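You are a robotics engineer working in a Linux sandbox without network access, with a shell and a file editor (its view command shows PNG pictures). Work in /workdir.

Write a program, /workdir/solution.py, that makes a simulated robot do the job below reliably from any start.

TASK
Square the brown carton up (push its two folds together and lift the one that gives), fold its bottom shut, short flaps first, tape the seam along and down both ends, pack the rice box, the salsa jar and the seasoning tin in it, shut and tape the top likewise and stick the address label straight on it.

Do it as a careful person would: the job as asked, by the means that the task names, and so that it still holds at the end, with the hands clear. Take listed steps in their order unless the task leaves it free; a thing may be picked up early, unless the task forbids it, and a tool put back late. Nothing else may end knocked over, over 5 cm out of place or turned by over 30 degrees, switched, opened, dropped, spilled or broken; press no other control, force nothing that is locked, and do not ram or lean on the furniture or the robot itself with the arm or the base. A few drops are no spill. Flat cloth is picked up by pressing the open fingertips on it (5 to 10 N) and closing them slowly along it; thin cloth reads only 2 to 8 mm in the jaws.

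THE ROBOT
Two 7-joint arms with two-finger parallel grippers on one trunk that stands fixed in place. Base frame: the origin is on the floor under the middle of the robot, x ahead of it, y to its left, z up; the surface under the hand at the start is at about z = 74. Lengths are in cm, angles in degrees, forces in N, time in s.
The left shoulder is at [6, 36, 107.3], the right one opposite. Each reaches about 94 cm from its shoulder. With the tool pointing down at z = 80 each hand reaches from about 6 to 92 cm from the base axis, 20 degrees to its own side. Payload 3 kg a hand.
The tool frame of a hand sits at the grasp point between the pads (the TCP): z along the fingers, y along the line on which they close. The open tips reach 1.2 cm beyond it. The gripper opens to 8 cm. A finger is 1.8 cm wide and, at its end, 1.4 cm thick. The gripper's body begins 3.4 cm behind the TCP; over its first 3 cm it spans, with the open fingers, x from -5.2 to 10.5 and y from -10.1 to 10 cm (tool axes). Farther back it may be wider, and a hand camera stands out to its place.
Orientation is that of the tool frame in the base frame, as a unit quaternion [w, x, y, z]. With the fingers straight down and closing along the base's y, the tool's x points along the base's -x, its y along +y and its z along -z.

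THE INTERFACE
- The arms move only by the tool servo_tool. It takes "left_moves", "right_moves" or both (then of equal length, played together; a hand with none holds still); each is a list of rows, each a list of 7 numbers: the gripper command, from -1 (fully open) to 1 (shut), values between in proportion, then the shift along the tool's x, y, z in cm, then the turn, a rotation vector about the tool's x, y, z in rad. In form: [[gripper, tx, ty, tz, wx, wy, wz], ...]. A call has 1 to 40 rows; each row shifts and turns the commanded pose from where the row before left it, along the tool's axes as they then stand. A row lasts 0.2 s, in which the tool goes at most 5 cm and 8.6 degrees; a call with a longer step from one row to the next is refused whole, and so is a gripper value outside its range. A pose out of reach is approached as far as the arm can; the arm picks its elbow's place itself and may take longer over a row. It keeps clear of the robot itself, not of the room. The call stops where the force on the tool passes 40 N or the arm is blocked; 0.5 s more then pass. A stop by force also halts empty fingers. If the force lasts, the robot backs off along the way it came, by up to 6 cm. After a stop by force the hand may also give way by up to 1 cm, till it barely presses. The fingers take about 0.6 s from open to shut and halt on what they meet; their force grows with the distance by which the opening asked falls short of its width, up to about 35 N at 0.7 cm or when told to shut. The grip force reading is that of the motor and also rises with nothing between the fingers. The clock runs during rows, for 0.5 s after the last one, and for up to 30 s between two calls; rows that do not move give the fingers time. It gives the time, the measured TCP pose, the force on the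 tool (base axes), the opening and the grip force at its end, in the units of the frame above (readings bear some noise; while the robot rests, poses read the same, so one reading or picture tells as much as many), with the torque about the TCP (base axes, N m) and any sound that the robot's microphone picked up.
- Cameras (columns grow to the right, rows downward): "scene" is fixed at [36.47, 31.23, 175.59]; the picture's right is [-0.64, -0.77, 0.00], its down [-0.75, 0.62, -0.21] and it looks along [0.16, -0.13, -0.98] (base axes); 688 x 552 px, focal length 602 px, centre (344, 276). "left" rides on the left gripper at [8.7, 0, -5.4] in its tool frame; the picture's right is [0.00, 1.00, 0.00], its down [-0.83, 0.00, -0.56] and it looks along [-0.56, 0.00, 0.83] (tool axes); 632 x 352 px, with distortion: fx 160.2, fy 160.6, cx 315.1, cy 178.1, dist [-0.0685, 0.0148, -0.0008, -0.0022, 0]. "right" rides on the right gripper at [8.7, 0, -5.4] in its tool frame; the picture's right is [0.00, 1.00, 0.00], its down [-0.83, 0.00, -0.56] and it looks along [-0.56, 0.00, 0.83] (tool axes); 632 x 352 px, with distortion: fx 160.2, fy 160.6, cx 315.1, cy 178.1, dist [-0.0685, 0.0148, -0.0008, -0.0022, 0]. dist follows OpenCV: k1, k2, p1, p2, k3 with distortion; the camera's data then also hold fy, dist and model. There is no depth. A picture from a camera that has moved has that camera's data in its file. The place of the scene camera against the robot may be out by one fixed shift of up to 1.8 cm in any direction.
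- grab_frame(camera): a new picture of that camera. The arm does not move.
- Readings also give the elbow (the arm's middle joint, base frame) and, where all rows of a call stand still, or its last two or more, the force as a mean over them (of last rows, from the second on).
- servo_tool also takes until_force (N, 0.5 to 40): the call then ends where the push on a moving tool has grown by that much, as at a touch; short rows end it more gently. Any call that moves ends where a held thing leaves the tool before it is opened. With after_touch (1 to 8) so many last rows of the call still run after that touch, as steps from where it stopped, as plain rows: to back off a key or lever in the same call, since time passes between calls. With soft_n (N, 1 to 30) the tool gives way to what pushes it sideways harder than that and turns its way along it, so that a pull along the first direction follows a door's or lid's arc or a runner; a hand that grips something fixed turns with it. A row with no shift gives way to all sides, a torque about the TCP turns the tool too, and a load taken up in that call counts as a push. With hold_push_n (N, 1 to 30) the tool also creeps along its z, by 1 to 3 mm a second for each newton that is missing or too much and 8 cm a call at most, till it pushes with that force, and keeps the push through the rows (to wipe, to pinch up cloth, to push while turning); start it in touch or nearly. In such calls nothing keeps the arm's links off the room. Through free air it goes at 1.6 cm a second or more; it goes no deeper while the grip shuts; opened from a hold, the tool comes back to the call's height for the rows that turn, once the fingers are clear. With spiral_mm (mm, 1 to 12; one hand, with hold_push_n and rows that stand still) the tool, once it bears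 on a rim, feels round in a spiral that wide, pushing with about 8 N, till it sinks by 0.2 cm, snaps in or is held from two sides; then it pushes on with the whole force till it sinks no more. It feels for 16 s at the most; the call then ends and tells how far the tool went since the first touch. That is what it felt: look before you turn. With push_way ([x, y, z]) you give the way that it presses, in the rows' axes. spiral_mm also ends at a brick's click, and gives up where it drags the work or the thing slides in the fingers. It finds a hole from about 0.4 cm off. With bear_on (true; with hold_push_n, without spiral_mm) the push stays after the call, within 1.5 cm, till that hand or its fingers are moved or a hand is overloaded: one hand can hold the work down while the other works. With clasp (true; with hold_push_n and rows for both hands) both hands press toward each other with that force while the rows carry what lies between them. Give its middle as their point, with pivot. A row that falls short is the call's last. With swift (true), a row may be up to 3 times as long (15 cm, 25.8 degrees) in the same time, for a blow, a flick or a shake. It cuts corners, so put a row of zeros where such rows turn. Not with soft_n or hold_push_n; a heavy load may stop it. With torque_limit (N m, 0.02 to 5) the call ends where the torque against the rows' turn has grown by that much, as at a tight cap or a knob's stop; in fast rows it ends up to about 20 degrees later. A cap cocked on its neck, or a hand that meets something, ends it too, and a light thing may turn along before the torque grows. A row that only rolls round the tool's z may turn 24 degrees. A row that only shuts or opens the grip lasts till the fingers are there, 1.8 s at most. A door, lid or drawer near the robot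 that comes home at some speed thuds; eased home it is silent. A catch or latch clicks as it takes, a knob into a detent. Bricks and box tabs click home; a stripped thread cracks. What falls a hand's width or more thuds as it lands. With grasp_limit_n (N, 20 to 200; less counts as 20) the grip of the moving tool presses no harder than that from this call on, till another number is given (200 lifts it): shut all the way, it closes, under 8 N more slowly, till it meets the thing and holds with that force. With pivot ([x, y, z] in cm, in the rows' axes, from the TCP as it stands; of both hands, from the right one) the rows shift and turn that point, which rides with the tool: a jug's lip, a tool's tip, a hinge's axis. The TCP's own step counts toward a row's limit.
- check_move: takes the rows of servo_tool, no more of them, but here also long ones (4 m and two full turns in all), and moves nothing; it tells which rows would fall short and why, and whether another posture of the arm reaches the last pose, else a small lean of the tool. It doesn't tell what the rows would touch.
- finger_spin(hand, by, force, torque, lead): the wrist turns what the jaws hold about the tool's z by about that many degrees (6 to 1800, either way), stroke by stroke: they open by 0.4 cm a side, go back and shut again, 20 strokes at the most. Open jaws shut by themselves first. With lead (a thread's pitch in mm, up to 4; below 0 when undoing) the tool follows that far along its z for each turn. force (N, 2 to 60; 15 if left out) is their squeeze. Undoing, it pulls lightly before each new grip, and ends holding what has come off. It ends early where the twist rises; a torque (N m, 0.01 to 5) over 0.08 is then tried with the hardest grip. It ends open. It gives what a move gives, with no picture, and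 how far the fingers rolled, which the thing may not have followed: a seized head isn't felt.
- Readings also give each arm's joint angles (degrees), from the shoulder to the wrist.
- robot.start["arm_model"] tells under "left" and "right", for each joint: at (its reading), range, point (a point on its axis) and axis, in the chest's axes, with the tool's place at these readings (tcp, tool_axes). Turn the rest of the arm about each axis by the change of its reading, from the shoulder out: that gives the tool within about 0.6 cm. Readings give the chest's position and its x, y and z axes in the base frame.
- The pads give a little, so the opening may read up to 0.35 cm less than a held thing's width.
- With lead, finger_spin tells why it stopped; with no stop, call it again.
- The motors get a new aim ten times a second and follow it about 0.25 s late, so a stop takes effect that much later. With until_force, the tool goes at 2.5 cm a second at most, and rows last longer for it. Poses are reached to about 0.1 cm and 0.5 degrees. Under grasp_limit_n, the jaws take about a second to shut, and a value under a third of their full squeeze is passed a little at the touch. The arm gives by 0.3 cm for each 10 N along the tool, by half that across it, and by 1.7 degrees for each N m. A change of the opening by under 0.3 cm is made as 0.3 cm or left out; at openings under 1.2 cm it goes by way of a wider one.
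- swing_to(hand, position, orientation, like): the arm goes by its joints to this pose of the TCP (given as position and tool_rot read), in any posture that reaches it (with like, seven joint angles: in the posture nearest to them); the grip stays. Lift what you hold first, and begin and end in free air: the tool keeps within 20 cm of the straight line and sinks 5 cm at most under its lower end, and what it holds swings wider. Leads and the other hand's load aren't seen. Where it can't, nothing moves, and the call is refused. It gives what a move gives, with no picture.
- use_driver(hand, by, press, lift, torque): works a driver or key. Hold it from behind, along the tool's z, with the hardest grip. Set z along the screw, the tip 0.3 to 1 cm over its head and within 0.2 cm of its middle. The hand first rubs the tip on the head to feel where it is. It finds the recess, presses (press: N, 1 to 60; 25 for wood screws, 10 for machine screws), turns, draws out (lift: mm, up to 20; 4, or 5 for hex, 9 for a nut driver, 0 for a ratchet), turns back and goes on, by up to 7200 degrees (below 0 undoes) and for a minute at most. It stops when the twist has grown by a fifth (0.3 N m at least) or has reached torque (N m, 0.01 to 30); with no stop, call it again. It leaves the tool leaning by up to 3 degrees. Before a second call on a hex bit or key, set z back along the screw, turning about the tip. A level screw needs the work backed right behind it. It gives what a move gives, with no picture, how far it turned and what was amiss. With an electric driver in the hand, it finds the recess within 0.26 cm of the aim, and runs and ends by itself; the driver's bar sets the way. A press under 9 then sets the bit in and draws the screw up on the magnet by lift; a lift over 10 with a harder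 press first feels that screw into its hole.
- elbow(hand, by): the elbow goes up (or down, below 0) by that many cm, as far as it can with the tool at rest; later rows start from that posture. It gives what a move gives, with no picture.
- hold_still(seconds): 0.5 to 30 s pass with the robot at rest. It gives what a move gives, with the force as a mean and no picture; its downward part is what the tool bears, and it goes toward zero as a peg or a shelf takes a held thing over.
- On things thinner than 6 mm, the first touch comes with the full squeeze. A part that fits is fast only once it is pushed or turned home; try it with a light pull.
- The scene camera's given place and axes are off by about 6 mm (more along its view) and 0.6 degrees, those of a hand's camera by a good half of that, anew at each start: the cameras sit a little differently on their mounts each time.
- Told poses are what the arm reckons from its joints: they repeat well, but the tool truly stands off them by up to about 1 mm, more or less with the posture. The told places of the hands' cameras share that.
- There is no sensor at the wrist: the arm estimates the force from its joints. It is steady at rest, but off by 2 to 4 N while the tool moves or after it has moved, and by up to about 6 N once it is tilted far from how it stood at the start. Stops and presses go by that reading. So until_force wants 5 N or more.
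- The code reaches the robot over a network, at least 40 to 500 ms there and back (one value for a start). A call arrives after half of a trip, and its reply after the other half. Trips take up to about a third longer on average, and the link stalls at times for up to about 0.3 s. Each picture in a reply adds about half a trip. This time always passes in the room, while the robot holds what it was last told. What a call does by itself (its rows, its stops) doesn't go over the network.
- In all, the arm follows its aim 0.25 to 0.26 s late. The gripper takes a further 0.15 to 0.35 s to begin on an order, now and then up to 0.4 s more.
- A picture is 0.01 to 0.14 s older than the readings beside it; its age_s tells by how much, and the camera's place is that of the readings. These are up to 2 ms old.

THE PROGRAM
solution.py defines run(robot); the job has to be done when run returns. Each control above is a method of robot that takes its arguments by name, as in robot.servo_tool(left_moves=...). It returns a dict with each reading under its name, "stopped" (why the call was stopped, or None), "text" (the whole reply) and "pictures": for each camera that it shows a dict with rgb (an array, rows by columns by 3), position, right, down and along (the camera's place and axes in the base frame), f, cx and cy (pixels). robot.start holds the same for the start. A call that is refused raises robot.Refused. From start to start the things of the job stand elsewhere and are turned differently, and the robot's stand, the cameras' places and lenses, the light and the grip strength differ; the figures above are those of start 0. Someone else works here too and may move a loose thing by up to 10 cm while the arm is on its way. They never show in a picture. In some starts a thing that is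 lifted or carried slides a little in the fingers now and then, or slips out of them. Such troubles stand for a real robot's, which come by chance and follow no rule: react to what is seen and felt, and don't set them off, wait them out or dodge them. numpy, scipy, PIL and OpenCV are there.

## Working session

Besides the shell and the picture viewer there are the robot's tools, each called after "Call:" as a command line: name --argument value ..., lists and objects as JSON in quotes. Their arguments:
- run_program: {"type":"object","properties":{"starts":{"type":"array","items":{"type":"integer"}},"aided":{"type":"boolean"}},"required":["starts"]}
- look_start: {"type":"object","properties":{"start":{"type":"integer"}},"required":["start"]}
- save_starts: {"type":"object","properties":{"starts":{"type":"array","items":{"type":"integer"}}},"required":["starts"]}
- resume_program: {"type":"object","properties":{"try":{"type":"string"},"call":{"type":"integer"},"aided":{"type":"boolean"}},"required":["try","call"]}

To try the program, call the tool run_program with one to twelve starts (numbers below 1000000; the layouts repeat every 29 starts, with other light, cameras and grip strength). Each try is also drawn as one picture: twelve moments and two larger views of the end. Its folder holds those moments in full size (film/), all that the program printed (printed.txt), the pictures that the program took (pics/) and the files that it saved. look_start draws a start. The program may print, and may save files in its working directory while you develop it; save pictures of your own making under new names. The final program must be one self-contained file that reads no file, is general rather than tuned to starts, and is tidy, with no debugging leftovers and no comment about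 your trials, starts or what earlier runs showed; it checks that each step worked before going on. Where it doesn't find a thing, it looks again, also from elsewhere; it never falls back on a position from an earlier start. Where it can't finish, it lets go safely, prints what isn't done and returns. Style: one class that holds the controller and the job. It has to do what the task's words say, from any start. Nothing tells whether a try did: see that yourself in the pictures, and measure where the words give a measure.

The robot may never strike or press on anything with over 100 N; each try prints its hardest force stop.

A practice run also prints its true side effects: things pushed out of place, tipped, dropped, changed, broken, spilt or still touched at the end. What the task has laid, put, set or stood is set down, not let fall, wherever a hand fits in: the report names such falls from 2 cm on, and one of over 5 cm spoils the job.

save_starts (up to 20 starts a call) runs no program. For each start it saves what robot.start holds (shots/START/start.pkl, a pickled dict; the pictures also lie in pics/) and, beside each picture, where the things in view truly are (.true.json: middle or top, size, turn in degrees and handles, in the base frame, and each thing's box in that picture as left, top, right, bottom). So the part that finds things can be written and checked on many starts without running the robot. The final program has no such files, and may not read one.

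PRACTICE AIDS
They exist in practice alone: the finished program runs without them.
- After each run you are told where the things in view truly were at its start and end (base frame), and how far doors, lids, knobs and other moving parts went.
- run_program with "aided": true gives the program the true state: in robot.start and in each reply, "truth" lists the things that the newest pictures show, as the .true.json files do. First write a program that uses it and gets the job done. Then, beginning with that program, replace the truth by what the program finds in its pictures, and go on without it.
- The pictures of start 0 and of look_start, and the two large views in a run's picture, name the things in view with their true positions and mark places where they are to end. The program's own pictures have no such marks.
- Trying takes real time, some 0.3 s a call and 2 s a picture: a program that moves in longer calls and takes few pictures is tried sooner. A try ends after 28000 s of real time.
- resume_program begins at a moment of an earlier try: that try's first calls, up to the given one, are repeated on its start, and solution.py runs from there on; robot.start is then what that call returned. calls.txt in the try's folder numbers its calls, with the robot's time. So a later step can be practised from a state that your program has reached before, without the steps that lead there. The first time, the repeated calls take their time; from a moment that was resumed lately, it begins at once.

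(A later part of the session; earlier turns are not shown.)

```bash
cd /workdir; cat src/b_ways.py; cat dev/t_enter.py dev/x_dev.py dev/go.sh dev/lg
```

```text
# The hands' ways in the carton's frame: x runs along the seam, away from the robot, and z up from the table.
# A script is a list of moves; each is the length of its steps and a list of (left, right) poses, in which
# None holds a hand still.

def touching(point, orientation, part=(0, 0, TIP)):
    """The pose in which a part of the tool, given in its own axes, is at a point."""
    return shift(*point) @ orientation @ shift(*np.negative(part))


def opposite(pose):
    return pose, turn(Z, 180) @ pose


def only(hand, poses):
    return [(pose, None) if hand == "left" else (None, pose) for pose in poses]


def raised(pair, height):
    return [shift(z=height) @ pose for pose in pair]


def either_way(script):
    """A script, and its image in a mirror along the seam, in which the hands exchange their parts."""
    mirror = np.diag([1.0, -1.0, 1.0, 1.0])
    return script, [(step, [[None if pose is None else mirror @ pose @ mirror for pose in pair[::-1]] for pair in pairs])
                    for step, pairs in script]


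def ways_of(script, pose=shift(z=TABLE)):
    return {hand: [pose @ each for each in itertools.accumulate(way, lambda a, b: a if b is None else b)]
            for hand, way in zip(HANDS, zip(*(pair for _, pairs in script for pair in pairs)))}


Task = collections.namedtuple("Task", "script wrists balls without")
Held = collections.namedtuple("Held", "hand name place grasp width")


def task_of(script, without=(), load=()):
    """A script with its wrists' places, the room that it takes, and the things that are then out of its way."""
    ways = stretch(ways_of(script, np.eye(4)), 2, 10)
    wrists = {hand: way[:, :3, 3] - 27 * way[:, :3, 2] for hand, way in ways.items()}
    balls = np.r_[hand_balls(ways["left"]).reshape(-1, 4), hand_balls(ways["right"], OPEN, load).reshape(-1, 4)]
    return Task(script, wrists, balls[np.unique(np.round(balls), axis=0, return_index=True)[1]], without)


def carrying_task(kind, state, start, *how):
    """The task of carrying the carton by a script of some kind; lying flat, it may nudge things."""
    task = task_of(kind(start, *how))
    carried = np.array(ways_of(task.script[2:-2], np.eye(4))["left"])
    body = lattice(*bounds(state)) - (0, 0, 0, 1.5 * (state == "flat"))
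    room = placed(carried @ np.linalg.inv(carried[0]) @ frame(start, 0), body)
    return task._replace(balls=np.r_[task.balls, room.reshape(-1, 4)])


def stages(place, tasks, carrying):
    """Each task with the pose of its frame."""
    yield from ((frame(place), task) for task in tasks)
    if carrying:
        yield shift(z=TABLE), carrying()


def sliding(start, end, bearing, offset, delay):
    """Clasp the flat carton by two edges, the left hand at a bearing, and slide it; it turns after a share of the way."""
    half, lean, squeeze, cameras = (19.5, 15, 0.55, (-X, X)) if bearing == 90 else (13.1, 0, 0.3, (-X * cos(bearing),) * 2)

    def ends(share, gap, height):
        shares = np.clip(np.array([share, share, share - delay]) / (1 - delay), 0, 1)
        return [frame(start + shares * (end - start), height) @ turn(Z, bearing)
                @ touching((side * (half + gap + lean / 100), offset, 0.15), turn(Y, -side * lean) @ pointing(-Z, camera),
                           (-0.9 * side * camera[0], 0, TIP)) for side, camera in zip((1, -1), cameras)]

    return [(3, [ends(0, 1, 12), ends(0, 1, 2)]), (1, [ends(0, 1, 0)]), (0.4, [ends(0, -squeeze, 0)]),
            (1.5, [ends(share, -squeeze, 0) for share in np.linspace(0, 1, 21)]),
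            (0.6, [ends(1, 1, 0)]), (3, [ends(1, 1, 12)])]


def squaring(lean):
    """Push the folds together and lift the right one; bend the walls past square, so that they spring back to it."""
    def folds(opened, push=0.0, tipped=None, right_tilt=None):
        if tipped is None:
            tipped = np.interp(opened, (10, 30, 50, 90, 130, 160), (0, 6, 20, 37, 55, 68))
        lifted = opened - tipped
        left_tilt = 45 if right_tilt else np.interp(lifted, (10, 24, 30, 80), (-lean, 0, 0, 45))
        corner = np.array([0, 8 if right_tilt else np.interp(opened, (50, 125), (-3.5, 8)), 0.35])
        right_tilt = right_tilt or np.interp(lifted, (3, 12), (-lean, 0)) + np.interp(tipped, (20, 70), (0, 45))
        out = np.interp(opened, (2, 60), (0, 0.3)) - push
        return (touching(corner + (0, 23 * cos(tipped) + out, 23 * sin(tipped)), turn(X, -left_tilt) @ pointing(-Z, Y),
                         (-0.9, 0, np.interp(tipped, (0, 10), (1.0, 0.4)))),
                touching(corner + (0, -16 * cos(lifted) - out, 16 * sin(lifted)),
                         turn(X, right_tilt) @ pointing(-Z, -Y), (-0.9, 0, 0.45)))

    opening = [folds(angle, np.interp(angle, (6, 12, 20, 30, 50), (1.05, 0.7, 0.4, 0.25, 0)))
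               for angle in (4, 6, 9, 12, 16, *range(20, 131, 5), 133)]
    back = [folds(angle, 0, np.interp(angle, (95, 133), (60, 56.3)), 45) for angle in range(125, 99, -5)]
    back += [folds(angle, 0, tipped, tilt)
             for angle, tipped, tilt in ((97, 65, 42), (95, 72, 38), (93, 80, 35), (92, 86, 34))]
    left, right = back[-1]
    return [(3, [raised(folds(2, -1), 12), raised(folds(2, -1), 2)]), (1, [folds(2, -1)]), (0.5, [folds(2, 1.05)]),
            (1, opening[:12]), (1, opening[12:]), (1, opening[-1:] * 38), (1, back), (0.5, [(shift(y=6) @ left, shift(y=-2) @ right)]),
            (3, [(shift(0, 9, 3) @ left, shift(0, -3, 14) @ right)])]


def turning(start, end, quarter, lift=1.5):
    """Clasp the long walls and roll the carton on by a quarter turn: 1 upturns it, 2 and 3 set it upright."""
    (along, up), hands_roll, squeeze = {1: ((-6, -2), -90, 0.5), 2: ((5.5, -1.5), -20, 0.5),
                                        3: ((5.5, WALL / 2 + 3), -90, 1.1)}[quarter]
    rise = 1.3 if quarter == 1 else 0       # rising as they close, the hands let a leaning carton square itself
    corners = box(both_ways(LONG + 0.2), (0,), (-13.1 if quarter == 1 else -WALL / 2 - 0.25, 13.1))

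    def clasp(share, gap, height=0):
        roll = turn(Y, 90 * (quarter + share))
        body = frame(start + share * (end - start), height - apply(roll, corners)[:, 2].min())
        return [body @ shift(*apply(roll, [(along, side * (WIDE + SKIN + gap + TIP), up)])[0])
                @ turn(Y, hands_roll + 90 * share) @ pointing(-side * Y, Z) for side in (1, -1)]

    return [(3, [clasp(0, 5, 8), clasp(0, 4)]), (1, [clasp(0, 1.8, -rise)]), (0.3, [clasp(0, -squeeze)]),
            (1, [clasp(0, -squeeze, lift)]), (2, [clasp(share, -squeeze, lift) for share in np.linspace(0, 1, 13)]),
            (0.7, [clasp(1, -squeeze)]), (1, [clasp(1, 1), clasp(1, 3.5)]), (3, [clasp(1, 5, 8)])]


def shoving(start, end, hinge):
    """Clasp the long walls of the standing carton, and slide it."""
    def walls(share, gap, height=0):
        return [frame(start + share * (end - start), height) @ pose for pose in opposite(
            touching((0, WIDE + SKIN + gap, hinge - 2.5), turn(X, -75) @ pointing(-Z, -Y), (0.9, 0, TIP)))]

    return [(3, [walls(0, 5, 14), walls(0, 4)]), (1, [walls(0, 1.8)]), (0.3, [walls(0, -0.5)]),
            (1, [walls(share, -0.5) for share in np.linspace(0, 1, 7)]), (1, [walls(1, 3.5)]), (3, [walls(1, 5, 14)])]


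def short_flaps(hinge, inward, up, aside=0, yaw=0):
    """The inner fingers at the short flaps, so far inward of their hinges and above them."""
    far, near = (touching((LONG - inward, aside, hinge - 0.35 + up),
                          turn(Y, lean) @ turn(Z, yaw) @ turn(X, -10) @ pointing(-Z, Y), (0, -5.4, TIP))
                 for lean in (np.interp(inward, (-1, 3), (-18, 0)), 0))
    return far, turn(Z, 180) @ near


def long_flaps(hinge, inward, up, lean=20):
    return opposite(touching((0, WIDE - inward, hinge + up), turn(X, -lean) @ pointing(-Z, Y), (-0.9, 0, TIP)))


def round_the_corners(hinge):
    return opposite(shift(11, 13, hinge + 11) @ turn(X, -15) @ pointing(-Z, Y))


def folding_bottom():
    """Fold the short flaps far in, so that they spring back level, and then the long ones."""
    def short(*points):
        return [short_flaps(UPTURNED, *point, yaw=-10) for point in points]

    def long(*points):
        return [long_flaps(UPTURNED, *point, 25) for point in points]

    return [(3, short((-2, 11), (-1.5, 7))), (1.5, short((0, 7), (1.2, 6.6), (2.6, 5.2), (3.6, 3), (3.8, 0))),
            (1.5, short((3.8, -2), (3.3, -3.4), (2.6, -3.5))), (2.5, short((3.6, -3.2), (3.8, 0), (3, 4), (0, 10))),
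            (3, [round_the_corners(UPTURNED), *long((-4, 11), (-1.5, 4.6))]),
            (0.8, long(*((radius * sin(angle), radius * cos(angle)) for radius, angle in np.linspace((4.6, 0), (5, 88), 9)))),
            (3, long((4, 4), (-1, 9), (-8, 12)))]


def spreading():
    """Bend the top flaps outward, to make room for the hands."""
    return [(3, [short_flaps(UPRIGHT, 2.8, up) for up in (12, 6.2)]),
            (1.5, [short_flaps(UPRIGHT, 1.4 - 6.3 * sin(a), 6.3 * cos(a) + 0.2 * sin(a)) for a in np.linspace(0, 85, 7)]),
            (2.5, [short_flaps(UPRIGHT, -2, 6), short_flaps(UPRIGHT, -1, 12)]),
            (3, [round_the_corners(UPRIGHT), long_flaps(UPRIGHT, 3.6, 12), long_flaps(UPRIGHT, 3.6, 6)]),
            (1.5, [long_flaps(UPRIGHT, 1.9 - 6 * sin(a), 6 * cos(a) + 0.6) for a in np.linspace(0, 45, 5)]),
            (3, [long_flaps(UPRIGHT, 2, 8), long_flaps(UPRIGHT, 0, 14)])]


def folding_top():
    """Fold the short flaps; the left hand holds both down while the right hand shuts its long flap on them."""
    def short(*points):
        return [(short_flaps(UPRIGHT, inward + 9.4, *rest)[0], short_flaps(UPRIGHT, inward, *rest)[1])
                for inward, *rest in points]

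    def long(hand, *points):
        return only(hand, [long_flaps(UPRIGHT, *point)[HANDS.index(hand)] for point in points])

    def one(hand, *points):
        return only(hand, [pair[HANDS.index(hand)] for pair in short(*points)])

    arc = (-2.5, 6.6), (0, 7), (1.2, 6.6), (2.6, 5.7), (3.4, 4.5), (4, 2.5), (4.2, 0.3)
    return [(3, short((-7.5, 11), (-7, 4.8))),
            (1.5, short((-5, 5), (-2.5, 6.3), (0, 6.8, 0.5), (1.2, 6.6, 1.5), (2.6, 5.7, 2.7), (4, 4, 3.5),
                        (5, 2.4, 4.5), (5.2, 0.6, 4.5))),
            (1.5, one("right", (5.2, -0.2, 4.5)) + one("left", (7.65, 0.6, 4.5), (7.65, 0.1, 4.5))),
            (3, one("right", (4, 3, 4.5), (2, 11, 4.5)) + only("right", round_the_corners(UPRIGHT)[1:])
             + long("right", (-5.5, 11), (-4.3, 6.3))),
            (1.5, long("right", *arc)),
            (3, one("left", (7.65, 11, 4.5)) + long("left", (-5.5, 11), (-4.3, 6.3))), (1.5, long("left", *arc)),
            (3, [long_flaps(UPRIGHT, *point) for point in ((4, 4), (-1, 9), (-8, 14))])]


# The hand on the gun's handle, in the gun's frame. It leans so that the camera keeps the gun from drooping.
GUN_GRIP = shift(-4, -1.7, 2.6) @ turn(Y, -15) @ pointing(-Z, -X)
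ROLLER = shift(14.2, -5.15, 3.35)
GUN_BALLS = placed(np.linalg.inv(GUN_GRIP), np.array(
    [(x, -1.7, 2.9, 1.6) for x in (-14, -11, -8)]
    + [(x, y, z, radius) for z in (1.2, 4.6) for x, y, radius in (
        (14.2, -5.15, 1.2), (12, -2.5, 1.2), (10, 0, 1.2), *((3.6 + 4.1 * cos(a), 0.9 + 4.1 * sin(a), 1.2) for a in range(0, 360, 45)))]))


def rolling(hinge, along, up, tilt):
    """The right hand, with the gun's roller at a point and its handle raised by the tilt."""
    return shift(along, 0, hinge + up) @ turn(Y, tilt) @ turn(X, 90) @ np.linalg.inv(ROLLER) @ GUN_GRIP


def pressing(hinge, along, up, tilt):
    """The left hand, with one finger on each long flap."""
    return touching((along, 0, hinge + up), turn(Y, -tilt) @ pointing(-Z, -X), (0.9 * np.sign(tilt), 0, TIP))


def taping(hinge):
    """Roll the tape up the far wall, along the seam and down the near wall, and draw the gun off to cut it.

    Each part but the first begins where the roller is felt to bear on a face.
    """
    def gun(*points):
        return only("right", [rolling(hinge, *point) for point in points])

    def holder(*points):
        return only("left", [pressing(hinge, *point) for point in points])

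    steadying = touching((7, 4.5, hinge), turn(X, -30) @ pointing(-Z, -X), (0, 5.4, TIP))
    aside = only("left", [shift(y=6) @ pressing(hinge, -9, 5, 20), shift(-8, 16, 8) @ steadying])
    return ([(3, [(shift(y=6) @ pressing(hinge, -8, 12, 40), shift(y=-8) @ rolling(hinge, 10, 11, 62)),
                  (pressing(hinge, -8, 9, 40), rolling(hinge, 15, 8, 72))] + holder((-8, 7, 40))),
             (1.5, holder((-8, 1, 40))), (0.4, holder((-8, -0.35, 40))), (3, gun((15, -4, 79), (13.8, -4, 82)))],
            [(0.7, gun((12.4, -4, 82), (12.1, -3.6, 82), (11.7, -0.6, 82))),
             (0.5, gun((12.9, 0.6, 82), (12.6, 1.6, 82), (11.6, 2, 82), (10.3, 2, 82)))],
            [(1, gun((10.3, 1, 82), (-2, 1, 90))), (3, holder((-8, 3, 40)) + aside),
             (1, gun((-3.5, 1, 75), (-5, 0.95, 60), (-6, 0.8, 45), (-7, 0.7, 36))),
             (3, only("left", [shift(0, 10, 10) @ steadying, shift(0, 2, 8) @ steadying, shift(z=1.5) @ steadying])),
             (0.3, only("left", [shift(z=-0.6) @ steadying])), (1, gun((-11.3, 0.7, 36))),
             (0.5, gun((-12.6, 1.1, 33), (-13.8, 0.5, 28), (-13.8, -1.2, 17)))],
            [(0.7, gun((-12.4, -1.2, 17), (-12.4, -0.6, 17), (-12.1, -4.6, 17))),
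             (1, gun((-14.5, -4.6, 36), (-18, -5.5, 54), (-23.5, -6, 70))),
             (3, [(shift(0, 8, 14) @ steadying, rolling(hinge, -23.5, 4, 70)),
                  (shift(0, 12, 14) @ steadying, shift(y=-8) @ rolling(hinge, -4, 13, 62))])])


FLOOR = 0.65        # the height of the carton's floor
SLOTS = {"rice": (4.6, 2.7), "jar": (-4.7, -3.2), "tin": (-4.7, 3.2)}       # where the TCP lets each go


def grasps(name, leans=(0,)):
    """The ways to hold a thing from above: (cost, the hand's pose in the thing's frame, the width held)."""
    if name == "gun":
        return [(0, GUN_GRIP, 2.2)]
    length, width, height = np.ptp(bounds(name), axis=0)
    options = {"rice": [(off / 3, yaw, off, width) for yaw in (0, 180) for off in (1.2, 2.4)],
               "tin": [(0, yaw, 0, width) for yaw in (0, 180)] + [(1.5, yaw, 0, length) for yaw in (90, 270)],
               "jar": [(0, yaw, 0, width) for yaw in range(0, 360, 30)]}
    options = options.get(name, [(0, yaw, 1.8 if length > 8 else -0.6, width) for yaw in (0, 180)])
    height -= 2.2 if name == "jar lying" else 0.6
    return [(cost + abs(lean) / 10, turn(Z, yaw) @ shift(off, 0, height) @ turn(Y, lean) @ pointing(-Z, -X), held)
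            for cost, yaw, off, held in options for lean in leans]


def stowing(name, grasp, width):
    """The hand's pose when a thing, leaning inward, touches the carton's floor, or the hand fits no deeper."""
    x, y = SLOTS[name]
    out = np.sign(x)
    return (shift(x - out * width / 2, y, FLOOR) @ turn(Y, -8 * out) @ shift(out * width / 2, 0, max(grasp[2, 3], 6.3))
            @ pointing(-Z, -np.sign(y) * Y))


def peeling(tilt, side):
    """The hand's way in the label's frame: up to its overhang, round that, up with it as it shuts, and away."""
    def hand(back, down=0):
        return shift(-2, 0, 7.5) @ turn(Y, tilt) @ shift(-3 - back, 0, -down) @ pointing(X, side * Y)

    return [hand(5, 1.05), hand(0, 1.05),
            *(shift(x, 0, z) @ hand(0) for x, z in ((0, 0), (0.3, 2), (1.3, 4), (2.7, 6.3), (4.5, 9), (4.5, 13)))]


LABEL_PLACE = shift(0, 4.0, UPRIGHT + SKIN)     # the middle of the left top flap


def laying(side):
    """The hand's way that sets the label's far end down, lowers the rest, and draws the finger out."""
    points = [(5.7 - chord * cos(angle), chord * sin(angle))
              for angle, chord in ((53, 10.8), (52, 10.6), (40, 10.5), (25, 10.2), (15.5, 9.8))]
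    points = [np.add(points[0], (0, 3)), *points, *np.add(points[-1], ((0, 0.4), (-3.4, 0.6), (-4.4, 5)))]
    return [LABEL_PLACE @ shift(x, 0, z) @ turn(Y, 45) @ pointing(X, side * Y) for x, z in points]
from off import *
def packer(run,step,ql=None,qr=None):
    s=Packer.__new__(Packer); s.__dict__.update(pickle.load(open(f'/workdir/runs/{run}/state{step}.pkl','rb'))); s.reading=dict(s.reading)
    for h,q in zip(HANDS,(ql,qr)):
        if q is not None:
            s.reading[h+'_joint angles']=q; T=s.aim[h]=s.forward(h,np.array([q],float))[0][0]
            s.reading[h+'_position']=T[:3,3]; s.reading[h+'_tool_rot']=np.roll(Rotation.from_matrix(T[:3,:3]).as_quat(),1)
    return s
if __name__=='__main__':
  for run,ql,qr in (('077_start11',[-137,62,144,146,-32,91,24],[16,-23,-2,139,-2,49,4]),('077_start8',[-136,63,143,145,-33,92,24],[35,-23,-8,139,-11,50,26]),('077_start8',[-109,84,137,142,-47,112,44],[92,-44,-55,136,-48,66,52]),('077_start2',None,None)):
    s=packer(run,4,ql,qr); s.load['right']=GUN_BALLS; s.places.pop('gun')
    ways=ways_of(sum(taping(UPTURNED),[]),frame(s.places['carton'])); B=s.obstacles('carton')
    W=stretch({h:[s.gate(h,w[0]),*w] for h,w in ways.items()},6,14)
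    for h in HANDS:
        t=time.time()
        for tr in (False,True): print(run,h,tr,[(round(c,1),k[0].round().astype(int).tolist()) for c,k,st in s.postures(h,W[h],B,tr)[:2]],round(time.time()-t,1))
    print([round(c,1) for c,_ in itertools.islice(s.plans(ways,B),5)],round(s.effort(ways,B),1))
import pickle,time,os,glob,traceback,sys,re
np.set_printoptions(precision=1, suppress=True, linewidth=170)
NAMES={'rice':'rice box','jar':'salsa jar','tin':'seasoning tin','gun':'red tape gun','label':'address label','leaflet':'leaflet'}
class Count:
    def __init__(s,r): s.r=r; s.n=0; s.start=r.start; s.Refused=r.Refused
    def __getattr__(s,k):
        f=getattr(s.r,k)
        def g(**kw):
            t=time.time()
            try: r=f(**kw)
            except s.Refused as e:
                if k!='swing_to': Dev.me.log('     REFUSED',k,str(e)[:200])
                raise
            s.n+=1
            if k=='check_move' and 'every row' not in r['text']: Dev.me.log('     check',f'{time.time()-t:.1f}s',r['text'][:230])
            return r
        return g
_fit,_shows=fit,shows_tape
_filling=filling
def filling(*a):
    r=_filling(*a); Dev.me.log('  filling',round(r)); return r
def shows_tape(views,pose,line):
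    r=_shows(views,pose,line); Dev.me.log('  tape?',np.array(line[0]),r); return r
def fit(views,name,*a):
    r=_fit(views,name,*a)
    if name=='stuck label':
        s=Dev.me; t=s.T.get('address label'); s.log('  stuck label',r[0],f'{r[1]:.2f}',t and (t['centre'],t['yaw'],t['tilt'],t['foot_top_z']),s.T.get('brown carton front top flap',{}).get('centre'))
    return r
class Dev(Packer):
    T={}; QUIET=False; nv=0; issues=[]; STRICT=False
    def log(s,*a): print(f"[{s.robot.n} t{s.reading['time']:.0f}]",*a,file=s.out); s.out.flush()
    def note(s,r):
        for t in r.get('truth') or []: s.T[t['name']]=t
        n=len(s.sounds); r=super().note(r); st=r.get('stopped') or ''
        if s.sounds[n:] or st and 'as much as' not in st: s.log('   >>',*s.sounds[n:],st[:110])
        return r
    def carton_truth(s):
        T=s.T
        if 'brown carton' not in T: return ''
        o=' '.join(f"{n.split()[2][:2]}{n.split()[3][0].upper()}{t['now']:.0f}" for n,t in sorted(T.items()) if 'now' in t and 'carton' in n and abs(t['now'])>0.5)
        t=T['brown carton']; return f"{t['centre']} yaw {t['yaw']} tilt {t.get('tilt')} {o}"
    def snap(s,h):
        v=super().snap(h); s.nv+=1
        pickle.dump(dict(view=dict(v,rgb=np.float16(v['rgb']),seen=np.float16(v['seen'])),T=dict(s.T),places=dict(s.places),state=s.state,hand=h,pose=s.pose(h)),open(f'v{s.robot.n:03d}.pkl','wb'))
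        return v
    def identify(s,views,name,*a):
        r=super().identify(views,name,*a); t=s.T.get(NAMES[name])
        s.log('  IDENT',name,r and (s.model(name),s.places[name]),r and [round(float(search(views,m,*a,s.others(name),s.table)[1]),2) for m in MODELS if m.startswith(name)],t and (t['centre'],t['yaw'],t.get('tilt')))
        return r
    def track(s,views,name,*k):
        old=s.places[name].copy(); r=super().track(views,name,*k); model=s.model(name); p=s.places[name]; t=s.T.get(NAMES.get(name))
        show=name=='carton' or len(views)==1 or np.linalg.norm((p-old)[:2])>0.8
        m=show and _fit(views,model or name,[p])[1]
        if name=='carton': s.log('  see',model,p,f'{m:.2f}','moved',p-old,s.carton_truth())
        elif show: s.log('  see',name,p,f'{m:.2f}','moved',p-old,'err',t and (p[:2]-t['centre'][:2]).round(2).tolist(),t and round(wrap(p[2]-t['yaw'],90),1))
        return r
    def inspect(s,*states):
        v=super().inspect(*states)
        if len(states)>1: s.log('  merits',*[f"{m}={_fit(v,m,[s.places['carton']])[1]:.2f}" for m in states])
        return v
    def choose(s,*options):
        t=time.process_time(); c=super().choose(*options)
        s.log('  chose',[x.args[4:] if isinstance(x,partial) else x if not isinstance(x,np.ndarray) or x.ndim==1 else x[:3,[0,3]].T.ravel() for x in c if not isinstance(x,list)] if isinstance(c,tuple) else c,f'{time.process_time()-t:.0f}s'); return c
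    def move(s,ways,*a,**k):
        moved=[h for h in ways if len(ways)==1 or not np.allclose(ways[h][-1],s.aim[h],atol=.01)]
        try: return super().move(ways,*a,**k)
        finally:
            if (k.get('rest') or k.get('until_force')) and not s.QUIET: s.log('     mv',*[f"{h[0]} {s.pose(h)[:3,3]} F{s.force(h)} w{s.width(h)}" for h in ways if h in moved])
    def feel(s,h,d,force,enough=bool):
        a=s.aim[h]; s.QUIET=True; f0=s.force(h); H=[]
        def e(): H.append(round(float((f0-s.force(h))@d),1)); return enough()
        try: super().feel(h,d,force,e)
        finally: s.QUIET=False; s.log('     felt',round((s.aim[h]-a)[:3,3]@d,1),H[-6:],round(float((f0-s.force(h))@d),1),'w',s.width(h))
    def swing(s,h,*a):
        try: super().swing(h,*a)
        except s.robot.Refused as e: s.log('     refused',h,s.joints(h).round(0),a[1].round(0),len(a),str(e)[:140]); raise
        s.log('     swing',h,s.joints(h).round(0),'off',np.abs(s.joints(h)-a[1]).max().round(0))
    def holding(s):
        r=super().holding(); s.held and s.log('     holding',s.held[1],r,s.width(s.held[0]),'grip',s.reading[s.held[0]+'_finger_force']); return r
    def let_go(s):
        e=sys.exc_info()[1]; where=[f.name for f in traceback.extract_tb(e.__traceback__)][1:]
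        s.log('TROUBLE',repr(e)[:150],where); status(s,'',s.out); s.issues.append(f'{s.step}@{s.robot.n}:{str(e)[:60]}'); super().let_go()
def start(robot,resume=None):
    robot=Count(robot); first=0
    s=Dev(robot) if not resume else Dev.__new__(Dev)
    if resume:
        folder,first=resume; folder=glob.glob(f'/workdir/runs/{folder}*')[0]
        d=pickle.load(open(f'{folder}/state{first}.pkl','rb')); s.__dict__.update(dict(held=None,fallen={},home=None,filled=0,shunned={h:[] for h in HANDS}),**d); s.robot=robot; robot.n=d['calls']; s.troubles=RuntimeError,robot.Refused
    s.out=open('log.txt','w'); s.note(robot.start); Dev.me=s
    return s,first
def save(s,i):
    d={k:v for k,v in s.__dict__.items() if k not in('robot','out','troubles')}; d['calls']=s.robot.n; d['held']=None; pickle.dump(d,open(f'state{i}.pkl','wb'))
def drive(robot,resume=None,last=99,hook=None):
    s,first=start(robot,resume); t0=time.time(); hook and hook(s)
    for i,(name,step,worked) in enumerate(s.steps()):
        if i<first: continue
        save(s,i); s.step=i
        if i>last: break
        s.log('STEP',i,name)
        def check():
            try: r=worked()
            except s.troubles as e: s.log('CHECK ERROR',repr(e)[:150]); s.issues.append(f'{i}@{s.robot.n}:check {str(e)[:50]}'); raise
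            if not r: s.log('NOT DONE'); s.issues.append(f'{i}@{s.robot.n}:notdone')
            return r
        try: trouble=s.attempt(step,check)
        except Exception as e: s.log(traceback.format_exc()[-900:]); trouble=repr(e)
        if trouble: save(s,99); print('FAILED',i,name,trouble[:150]); break
        if i==0: s.log(s.places,s.table.round(2).tolist())
    else: save(s,i+1); print('all done')
    if s.issues: print(*s.issues[:8],sep=' | ')
    s.log('END real',round(time.time()-t0)); return s
def attach(robot,folder,step,calls):
    s,_=start(robot,(folder,step)); s.robot.n=calls; s.out=sys.stdout
    s.aim={h:s.pose(h) for h in HANDS}; s.opening={h:round(s.width(h)*2)/2 for h in HANDS}; return s
def status(s,tag='',file=None):
    o=[]
    for h in HANDS:
        o.append(f"{h[0]} {s.pose(h)[:3,3]} F{s.force(h)} q{s.joints(h).round(0)}")
    a,b=s.robot_balls('left')[4:,None],s.robot_balls('right')[None,4:]
    g=np.linalg.norm(a[...,:3]-b[...,:3],axis=-1)-a[...,3]-b[...,3]
    print(tag,re.sub(' +',' ',' | '.join(o)).replace('. ',' '),f'gap {g.min():.1f}',np.unravel_index(g.argmin(),g.shape)[0]+4,np.unravel_index(g.argmin(),g.shape)[1]+4,file=file)
def shot(s,cam,name,key='address'):
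    from PIL import Image
    r=s.note(s.robot.grab_frame(camera=cam)); Image.fromarray(r['pictures'][cam]['rgb']).save(name+'.png')
    P=np.linalg.inv(frame(s.places['carton']))
    print(name,*[(apply(P,[x['centre']])[0].round(1).tolist(),round(wrap(x.get('yaw',0)-s.places['carton'][2],90),1),x.get('tilt'),x.get('foot_top_z')) for x in r.get('truth') or [] if key in x['name']])
#!/bin/sh
# usage: go.sh "args of drive" [appendix]
cd /workdir; printf 'def run(robot):\n    drive(robot%s)\n' "${1:+,$1}" > /tmp/tail.py; python dev/build.py dev/x_dev.py ${2:-/tmp/tail.py}; python -c "import ast;ast.parse(open('solution.py').read())"
#!/bin/sh
# lg run_startN fromStep [toStep]
sed -n "/STEP $2 /,/STEP ${3:-99} /p" /workdir/runs/$1/log.txt | grep '^\[\|^ l \|Error' | grep -v '\^\^\|~~' | sed 's/  */ /g; s/\[ /[/g; s/ \]/]/g; s/np.float64//g; s/array//g' | cut -c1-${W:-190}
```

```bash
cd /workdir; dev/lg 085_start52 0 | grep -v ' mv ' | head -50; echo; dev/lg 085_start55 0 | grep -v ' mv '| head -50
```

```text
[0 t0] STEP 0 find the things
[9 t5] see flat [59.9 11.2 177.4] 0.88 moved [0. 0. 0.] 
[25 t44] {'carton': ([59.9, 11.2, -2.6]), 'leaflet': ([99.2, 6.6, -10.7]), 'gun': ([67.2, -26.5, 12.2]), 'label': ([81.8, 38.3, 12.3]), 'rice': ([68.7, 38.9, 46.6]), 'jar': ([59.3, -13.1, 0.
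[25 t44] STEP 1 square the carton up
[25 t44] chose [1.0, ([59.9, 11.2, -2.6]), None] 1s
[25 t44] chose ['right', ([-1. , 0. , 0. , 0. , 0. , 6.4]), (5.4), (7.800000000000001)] 0s
[25 t44] chose [78. -12. 0.] 0s
[25 t44] chose ['right', ([-1. , 0. , 0. , 0. , 0. , 6.4]), (5.4), (7.800000000000001)] 0s
[31 t60] see jar [53.9 -15.6 0.] 0.69 moved [-5.5 -2.5 0.] err [0.16, 0.03] 11.0
[33 t62] IDENT jar ('jar', ([53.6, -15.6, 0.])) [0.63, 0.08] ([53.7, -15.6, 77.5], -101.0, 0)
[33 t62] chose ['right', ([-1. , 0. , 0. , 0. , 0. , 6.4]), (5.4), (7.800000000000001)] 0s
[40 t70] see jar [53.8 -15.6 0.] 0.71 moved [0.2 0. 0.] err [0.1, 0.0] 11.0
[42 t72] see jar [53.8 -15.6 0.] 0.74 moved [-0. 0. 0.] err [0.06, 0.0] 11.0
[50 t85] holding jar True 5.19 grip 37.1
[61 t102] see flat [59.9 11.2 -2.5] 0.86 moved [-0. 0. 0.1] 
[66 t112] see flat [60.5 11.7 -2.] 0.22 moved [0.6 0.6 0.5] [60.7, 19.7, 74.2] yaw -93.0 tilt 0 baW178 leW2 riW2
[71 t136] mv
[79 t153] see tall [60.6 14.5 -3.2] 0.72 moved [0.7 3.4 -0.7] [61.0, 21.5, 85.5] yaw -92.0 tilt 77 baW103 leW77 riW77
[79 t153] merits tall=0.72 flat=0.37
[79 t153] STEP 2 stand it on its top
[79 t153] chose [(0.2844621007045412), ([60., 10., 0.]), (1,)] 5s
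[79 t153] chose ['left', ([-1. , 0. , 0. , 0. , 0. , 6.8]), (3.4), (5.8)] 0s
[79 t153] TROUBLE RuntimeError('there is no room for it within reach') ['upturn', 'roll', 'settle', 'set_aside', 'choose', 'choose']
 l [55.6 30.7 115.6] F[1.6 0.7 0.1] q[-84 -32 74 108 28 92 -12.] | r [51.7 -12.3 115.3] F[1.2 -1.5 1.1] q[-30 -4 55 108 6 84 18.] gap 17.0 8 10
[82 t164] swing left [-35. -7. 35. 107. 5. 89. 5.] off 1.0
[83 t166] swing right [10. -6. 17. 107. 5. 88. 20.] off 0.0
[87 t167] see tall [60.7 14.6 -3.] 0.69 moved [0. 0. 0.2] [61.0, 21.5, 85.5] yaw -92.0 tilt 77 baW103 leW77 riW77
[87 t167] merits tube=0.59 tall=0.69
[87 t167] NOT DONE
[87 t167] chose [(0.28422144540439787), ([60., 10., 0.]), (1,)] 5s
[87 t167] chose ['left', ([-1. , 0. , 0. , 0. , 0. , 6.8]), (3.4), (5.8)] 0s
[87 t167] TROUBLE RuntimeError('there is no room for it within reach') ['upturn', 'roll', 'settle', 'set_aside', 'choose', 'choose']
 l [55.6 34.1 118.2] F[0.7 1.1 0.6] q[-36 -7 35 107 5 89 5.] | r [49.4 -11.4 118.3] F[1.7 -1.7 1.6] q[10 -6 17 107 5 88 20.] gap 24.7 9 10
[90 t178] swing left [7. -6. -6. 107. 1. 88. 8.] off 4.0
[91 t180] swing right [50. -6. -20. 107. 2. 88. 23.] off 2.0
[95 t181] see tall [60.6 14.6 -4.] 0.69 moved [-0. 0. -1.] [61.0, 21.5, 85.5] yaw -92.0 tilt 77 baW103 leW77 riW77
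[95 t181] merits tube=0.59 tall=0.69
[95 t181] NOT DONE
[95 t181] chose [(0.2953709153906372), ([60., 10., 0.]), (1,)] 5s
[95 t181] chose ['left', ([-1. , 0. , 0. , 0. , 0. , 6.8]), (3.4), (5.8)] 0s
[95 t181] TROUBLE RuntimeError('there is no room for it within reach') ['upturn', 'roll', 'settle', 'set_aside', 'choose', 'choose']
 l [55.6 34.2 118.2] F[0.8 2.5 -1.4] q[7 -6 -6 107 1 88 8.] | r [49.4 -11.3 118.2] F[0.9 -0.4 1.6] q[50 -6 -20 107 2 88 23.] gap 25.5 15 27
[98 t192] swing left [49. -8. -45. 106. -3. 89. 12.] off 2.0
[99 t194] swing right [90. -10. -57. 107. -4. 88. 28.] off 2.0
[103 t195] see tall [60.6 14.6 -4.] 0.69 moved [-0. 0. 0.] [61.0, 21.5, 85.5] yaw -92.0 tilt 77 baW103 leW77 riW77
[103 t195] merits tube=0.59 tall=0.69
[103 t195] NOT DONE
[103 t195] chose [(0.295172154867758), ([60., 10., 0.]), (1,)] 5s
[103 t195] chose ['left', ([-1. , 0. , 0. , 0. , 0. , 6.8]), (3.4), (5.8)] 0s
[103 t195] TROUBLE RuntimeError('there is no room for it within reach') ['upturn', 'roll', 'settle', 'set_aside', 'choose', 'choose']

[0 t0] STEP 0 find the things
[9 t8] see flat [61.1 16.9 -6.] 0.91 moved [0. 0. 0.] 
[13 t11] {'carton': ([61.1, 16.9, -6.]), 'leaflet': ([92.3, 14.3, -2.6]), 'gun': ([64.1, -20.8, 1.4]), 'label': ([59.5, 47. , -8.7]), 'rice': ([47.9, 52.9, 95.1]), 'jar': ([39.5, -5. , 0.]),
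[13 t11] STEP 1 square the carton up
[13 t11] chose [1.0, ([61.1, 16.9, -6.]), None] 1s
[13 t11] chose ['left', ([-1. , 0. , 0. , 0. , 0. , 6.8]), (3.4), (5.8)] 0s
[13 t11] chose [40. -18. -135.] 0s
[13 t11] chose ['left', ([-1. , 0. , 0. , 0. , 0. , 6.8]), (3.4), (5.8)] 0s
[19 t39] see tin [42.3 31.5 -135.] 0.70 moved [0.3 -0. 0.] err [-0.01, -0.17] 1.0
[21 t40] see tin [42.3 31.5 -134.8] 0.72 moved [0. 0. 0.2] err [-0.0, -0.17] 1.2
[29 t56] holding tin True 3.36 grip 22.7
[40 t74] see flat [61.1 16.9 -6.2] 0.91 moved [0. 0. -0.1] [62.4, 25.0, 74.2] yaw -96.0 tilt 0 baW178 leW2
[45 t84] see flat [61.9 16. -5.6] 0.11 moved [0.8 -0.9 0.5] [62.4, 25.0, 74.2] yaw -96.0 tilt 0 baW178 leW2 riW2
[50 t109] mv
[58 t127] see tall [61.1 19.5 -9.7] 0.76 moved [0. 2.6 -3.6] [62.6, 26.3, 85.7] yaw -96.0 tilt 81 baW99 leW81 riW81
[58 t127] merits tall=0.76 flat=0.37
[58 t127] STEP 2 stand it on its top
[58 t127] TROUBLE RuntimeError('there is no room for it within reach') ['upturn', 'roll', 'settle', 'choose', 'choose']
 l [56 36.2 115.6] F[-0.7 0 0.5] q[-55 -7 51 109 6 86 2.] | r [50.3 -9.4 115.5] F[0.8 0.2 1.8] q[-6 -3 35 107 5 84 20.] gap 24.2 9 10
[61 t163] swing left [-13. -6. 9. 107. 2. 89. 4.] off 0.0
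[62 t165] swing right [31. -5. 0. 106. 4. 88. 22.] off 5.0
[66 t166] see tall [61.5 19.2 -8.1] 0.75 moved [0.4 -0.3 1.6] [62.6, 26.3, 85.7] yaw -96.0 tilt 81 baW99 leW81 riW81
[66 t166] merits tube=0.59 tall=0.75
[66 t166] NOT DONE
[66 t166] TROUBLE RuntimeError('there is no room for it within reach') ['upturn', 'roll', 'settle', 'choose', 'choose']
 l [55.5 38.8 118.2] F[-0.7 -0.1 -0.5] q[-13 -6 9 107 2 89 4.] | r [48 -8.9 118.2] F[-0.3 0.2 0.9] q[31 -5 0 106 4 88 22.] gap 27.2 9 27
[69 t202] swing left [28. -6. -30. 107. -2. 89. 8.] off 1.0
[70 t204] swing right [76. -7. -42. 106. -0. 88. 26.] off 4.0
[74 t205] see tall [61.5 19.3 -8.1] 0.75 moved [0. 0.1 0.] [62.6, 26.3, 85.7] yaw -96.0 tilt 81 baW99 leW81 riW81
[74 t205] merits tube=0.59 tall=0.75
[74 t205] NOT DONE
[74 t205] TROUBLE RuntimeError('there is no room for it within reach') ['upturn', 'roll', 'settle', 'choose', 'choose']
 l [55.6 38.5 118.3] F[-1.2 0.8 0.5] q[28 -6 -30 107 -2 89 8.] | r [48.2 -9.1 118.3] F[0 0 1.7] q[76 -7 -42 106 -0 88 26.] gap 27.7 10 27
[77 t241] swing left [88. -34. -72. 105. -27. 96. 30.] off 3.0
[79 t244] swing right [124. 28. -108. 105. 27. 95. 2.] off 1.0
[83 t245] see tall [61.5 19.1 -7.7] 0.75 moved [-0. -0.2 0.3] [62.6, 26.3, 85.7] yaw -96.0 tilt 81 baW99 leW81 riW81
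[83 t245] merits tube=0.60 tall=0.75
[83 t245] NOT DONE
[83 t245] TROUBLE RuntimeError('there is no room for it within reach') ['upturn', 'roll', 'settle', 'choose', 'choose']
 l [55.5 38.7 118.3] F[-0.3 0.9 -0.6] q[88 -34 -72 105 -27 96 30.] | r [48.1 -9.1 118.3] F[-0.7 -0.2 0.8] q[124 28 -108 105 27 95 2.] gap 28.3 15 27
[87 t282] swing left [103. 15. -114. 106. 13. 90. -6.] off 5.0
[89 t285] swing right [104. -15. -66. 106. -8. 89. 32.] off 4.0
[93 t286] see tall [61.5 19.1 -6.6] 0.76 moved [0. -0. 1.2] [62.6, 26.3, 85.7] yaw -96.0 tilt 81 baW99 leW81 riW81
[93 t286] merits tube=0.60 tall=0.76
[93 t286] NOT DONE
[93 t286] TROUBLE RuntimeError('there is no room for it within reach') ['upturn', 'roll', 'settle', 'choose', 'choose']
 l [55.6 38.5 118.3] F[-0.4 0.8 -0.5] q[103 15 -114 106 13 90 -6.] | r [48.1 -9.2 118.2] F[-0.5 -0.6 1.2] q[104 -15 -66 106 -8 89 32.] gap 24.7 9 27
[96 t321] swing left [82. 41. -109. 104. 34. 100. -23.] off 2.0
[98 t327] swing right [-51. -21. 71. 106. 22. 92. 6.] off 2.0
[102 t328] see tall [61.5 19.3 -8.3] 0.75 moved [0. 0.2 -1.8] [62.6, 26.3, 85.7] yaw -96.0 tilt 81 baW99 leW81 riW81
```

```bash
cd /workdir; dev/lg 085_start53 15 | head -70
```

```text
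[477 t872] STEP 15 lay the label on it
[477 t872] chose ['left', 53, 1] 1s
[483 t882] swing left [-69. -85. 52. 163. 65. 60. -111.] off 8.0
[486 t885] mv l [40.7 46.4 87.2] F[1.8 2.4 2.4] w4.59
[487 t885] see label [47.1 51.1 38.4] 0.56 moved [0.3 0. 0.6] err [-0.12, -0.07] 0.4
[488 t887] mv l [43.1 48.3 83.2] F[0.5 -0.5 3.8] w4.59
[489 t889] mv l [43.1 48.3 83.2] F[0.4 0. 2.2] w1.38
[491 t891] >> stopped in row 1 (left hand): the force on the tool passed its limit at 40 N (the readings are from after the 
[491 t891] mv l [43.8 48.8 84.2] F[6. 3.8 6.7] w0.15
[491 t891] TROUBLE RuntimeError('stopped in row 1 (left hand): the force on the tool passed its limit at 40 N (the readings are from after the stop); the commanded pose ['stick_label', 'grip
 l [43.8 48.8 84.2] F[6 3.8 6.7] q[-84 -82 112 160 131 43 -129.] | r [36.4 -41.7 115.3] F[-0.4 2.2 -0.3] q[60 -72 -42 142 -41 102 35.] gap 37.1 5 26
[495 t899] swing right [26. 2. 8. 107. 4. 80. 24.] off 5.0
[499 t901] see top taped [49.3 15. 18.5] 0.78 moved [-0.2 -0.1 -0.7] [46.9, 22.8, 79.2] yaw 18.0 tilt 90 baB90 baT90 baW92 frB90 frT90 leB90 leT90 leW88 riB90 riT90 riW88
[499 t901] stuck label [54.7 25.2 54.3] 0.16 ([43.8, 30.7, 106.2], 8.0, 88, [99.8, 112.5]) [48.1, 19.0, 84.3]
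[499 t901] NOT DONE
[499 t901] chose ['left', 53, 1] 1s
[504 t911] mv l [41. 46.3 87.] F[0.3 -0.3 1.6] w4.59
[505 t911] see label [47.1 51.1 38.4] -0.13 moved [0. 0. 0.] err [5.18, 4.13] -0.6
[505 t911] TROUBLE RuntimeError('the label is not where it was') ['stick_label']
 l [41 46.3 87] F[0.3 -0.3 1.6] q[-74 -75 107 166 124 39 -125.] | r [36 -42 115.] F[1.2 1.3 0.5] q[3 -48 -11 148 -8 80 -3.] gap 33.2 5 8
[512 t919] see top taped [49.3 14.9 18.5] 0.76 moved [0. -0. 0.] [46.9, 22.8, 79.2] yaw 18.0 tilt 90 baB90 baT90 baW92 frB90 frT90 leB90 leT90 leW88 riB90 riT90 riW88
[512 t919] stuck label [52.2 24.5 10.1] 0.21 ([43.5, 30.4, 106.4], 9.0, 90, [100.0, 112.8]) [48.1, 19.0, 84.3]
[512 t919] STEP 16 press the label down
[516 t922] see top taped [49.4 15. 18.5] 0.76 moved [0. 0. 0.] [46.9, 22.8, 79.2] yaw 18.0 tilt 90 baB90 baT90 baW92 frB90 frT90 leB90 leT90 leW88 riB90 riT90 riW88
[516 t922] stuck label [57.9 24.4 -4.9] 0.27 ([43.6, 30.2, 106.4], 9.0, 90, [100.0, 112.8]) [48.1, 19.0, 84.3]
[516 t922] Traceback (most recent call last):
TypeError: 'NoneType' object is not subscriptable
[516 t922] END real 1740
```

```bash
cd /workdir; ls runs/085_start53 | head -30; ls runs/085_start53/film; sed -n '478,495p' runs/085_start53/calls.txt | cut -c1-260; cat runs/085_start53/printed.txt | tail -5
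```

```text
calls.txt
film
film.png
log.txt
pics
printed.txt
solution.py
state0.pkl
state1.pkl
state10.pkl
state11.pkl
state12.pkl
state13.pkl
state14.pkl
state15.pkl
state16.pkl
state2.pkl
state3.pkl
state4.pkl
state5.pkl
state6.pkl
state7.pkl
state8.pkl
state9.pkl
state99.pkl
v004.pkl
v005.pkl
v008.pkl
v009.pkl
v012.pkl
00_0s.png
01_46s.png
02_84s.png
03_109s.png
04_163s.png
05_219s.png
06_307s.png
07_380s.png
08_537s.png
09_666s.png
10_868s.png
11_922s.png
478 874.2 s servo_tool
479 874.4 s check_move
480 876.0 s servo_tool
481 878.4 s swing_to
482 880.0 s swing_to
483 881.6 s swing_to
484 882.5 s servo_tool
485 882.6 s check_move
486 884.8 s servo_tool
487 884.9 s grab_frame
488 886.9 s servo_tool
489 889.1 s servo_tool
490 890.4 s servo_tool
491 891.3 s servo_tool
492 892.5 s servo_tool
493 894.5 s servo_tool
494 895.5 s servo_tool
495 898.6 s swing_to
FAILED 16 press the label down TypeError("'NoneType' object is not subscriptable")
9@276:stopped in row 7 (left hand): the held thing left the tool;  | 9@287:notdone | 15@491:stopped in row 1 (left hand): the force on the tool passed i | 15@499:notdone | 15@505:the label is not where it was
```

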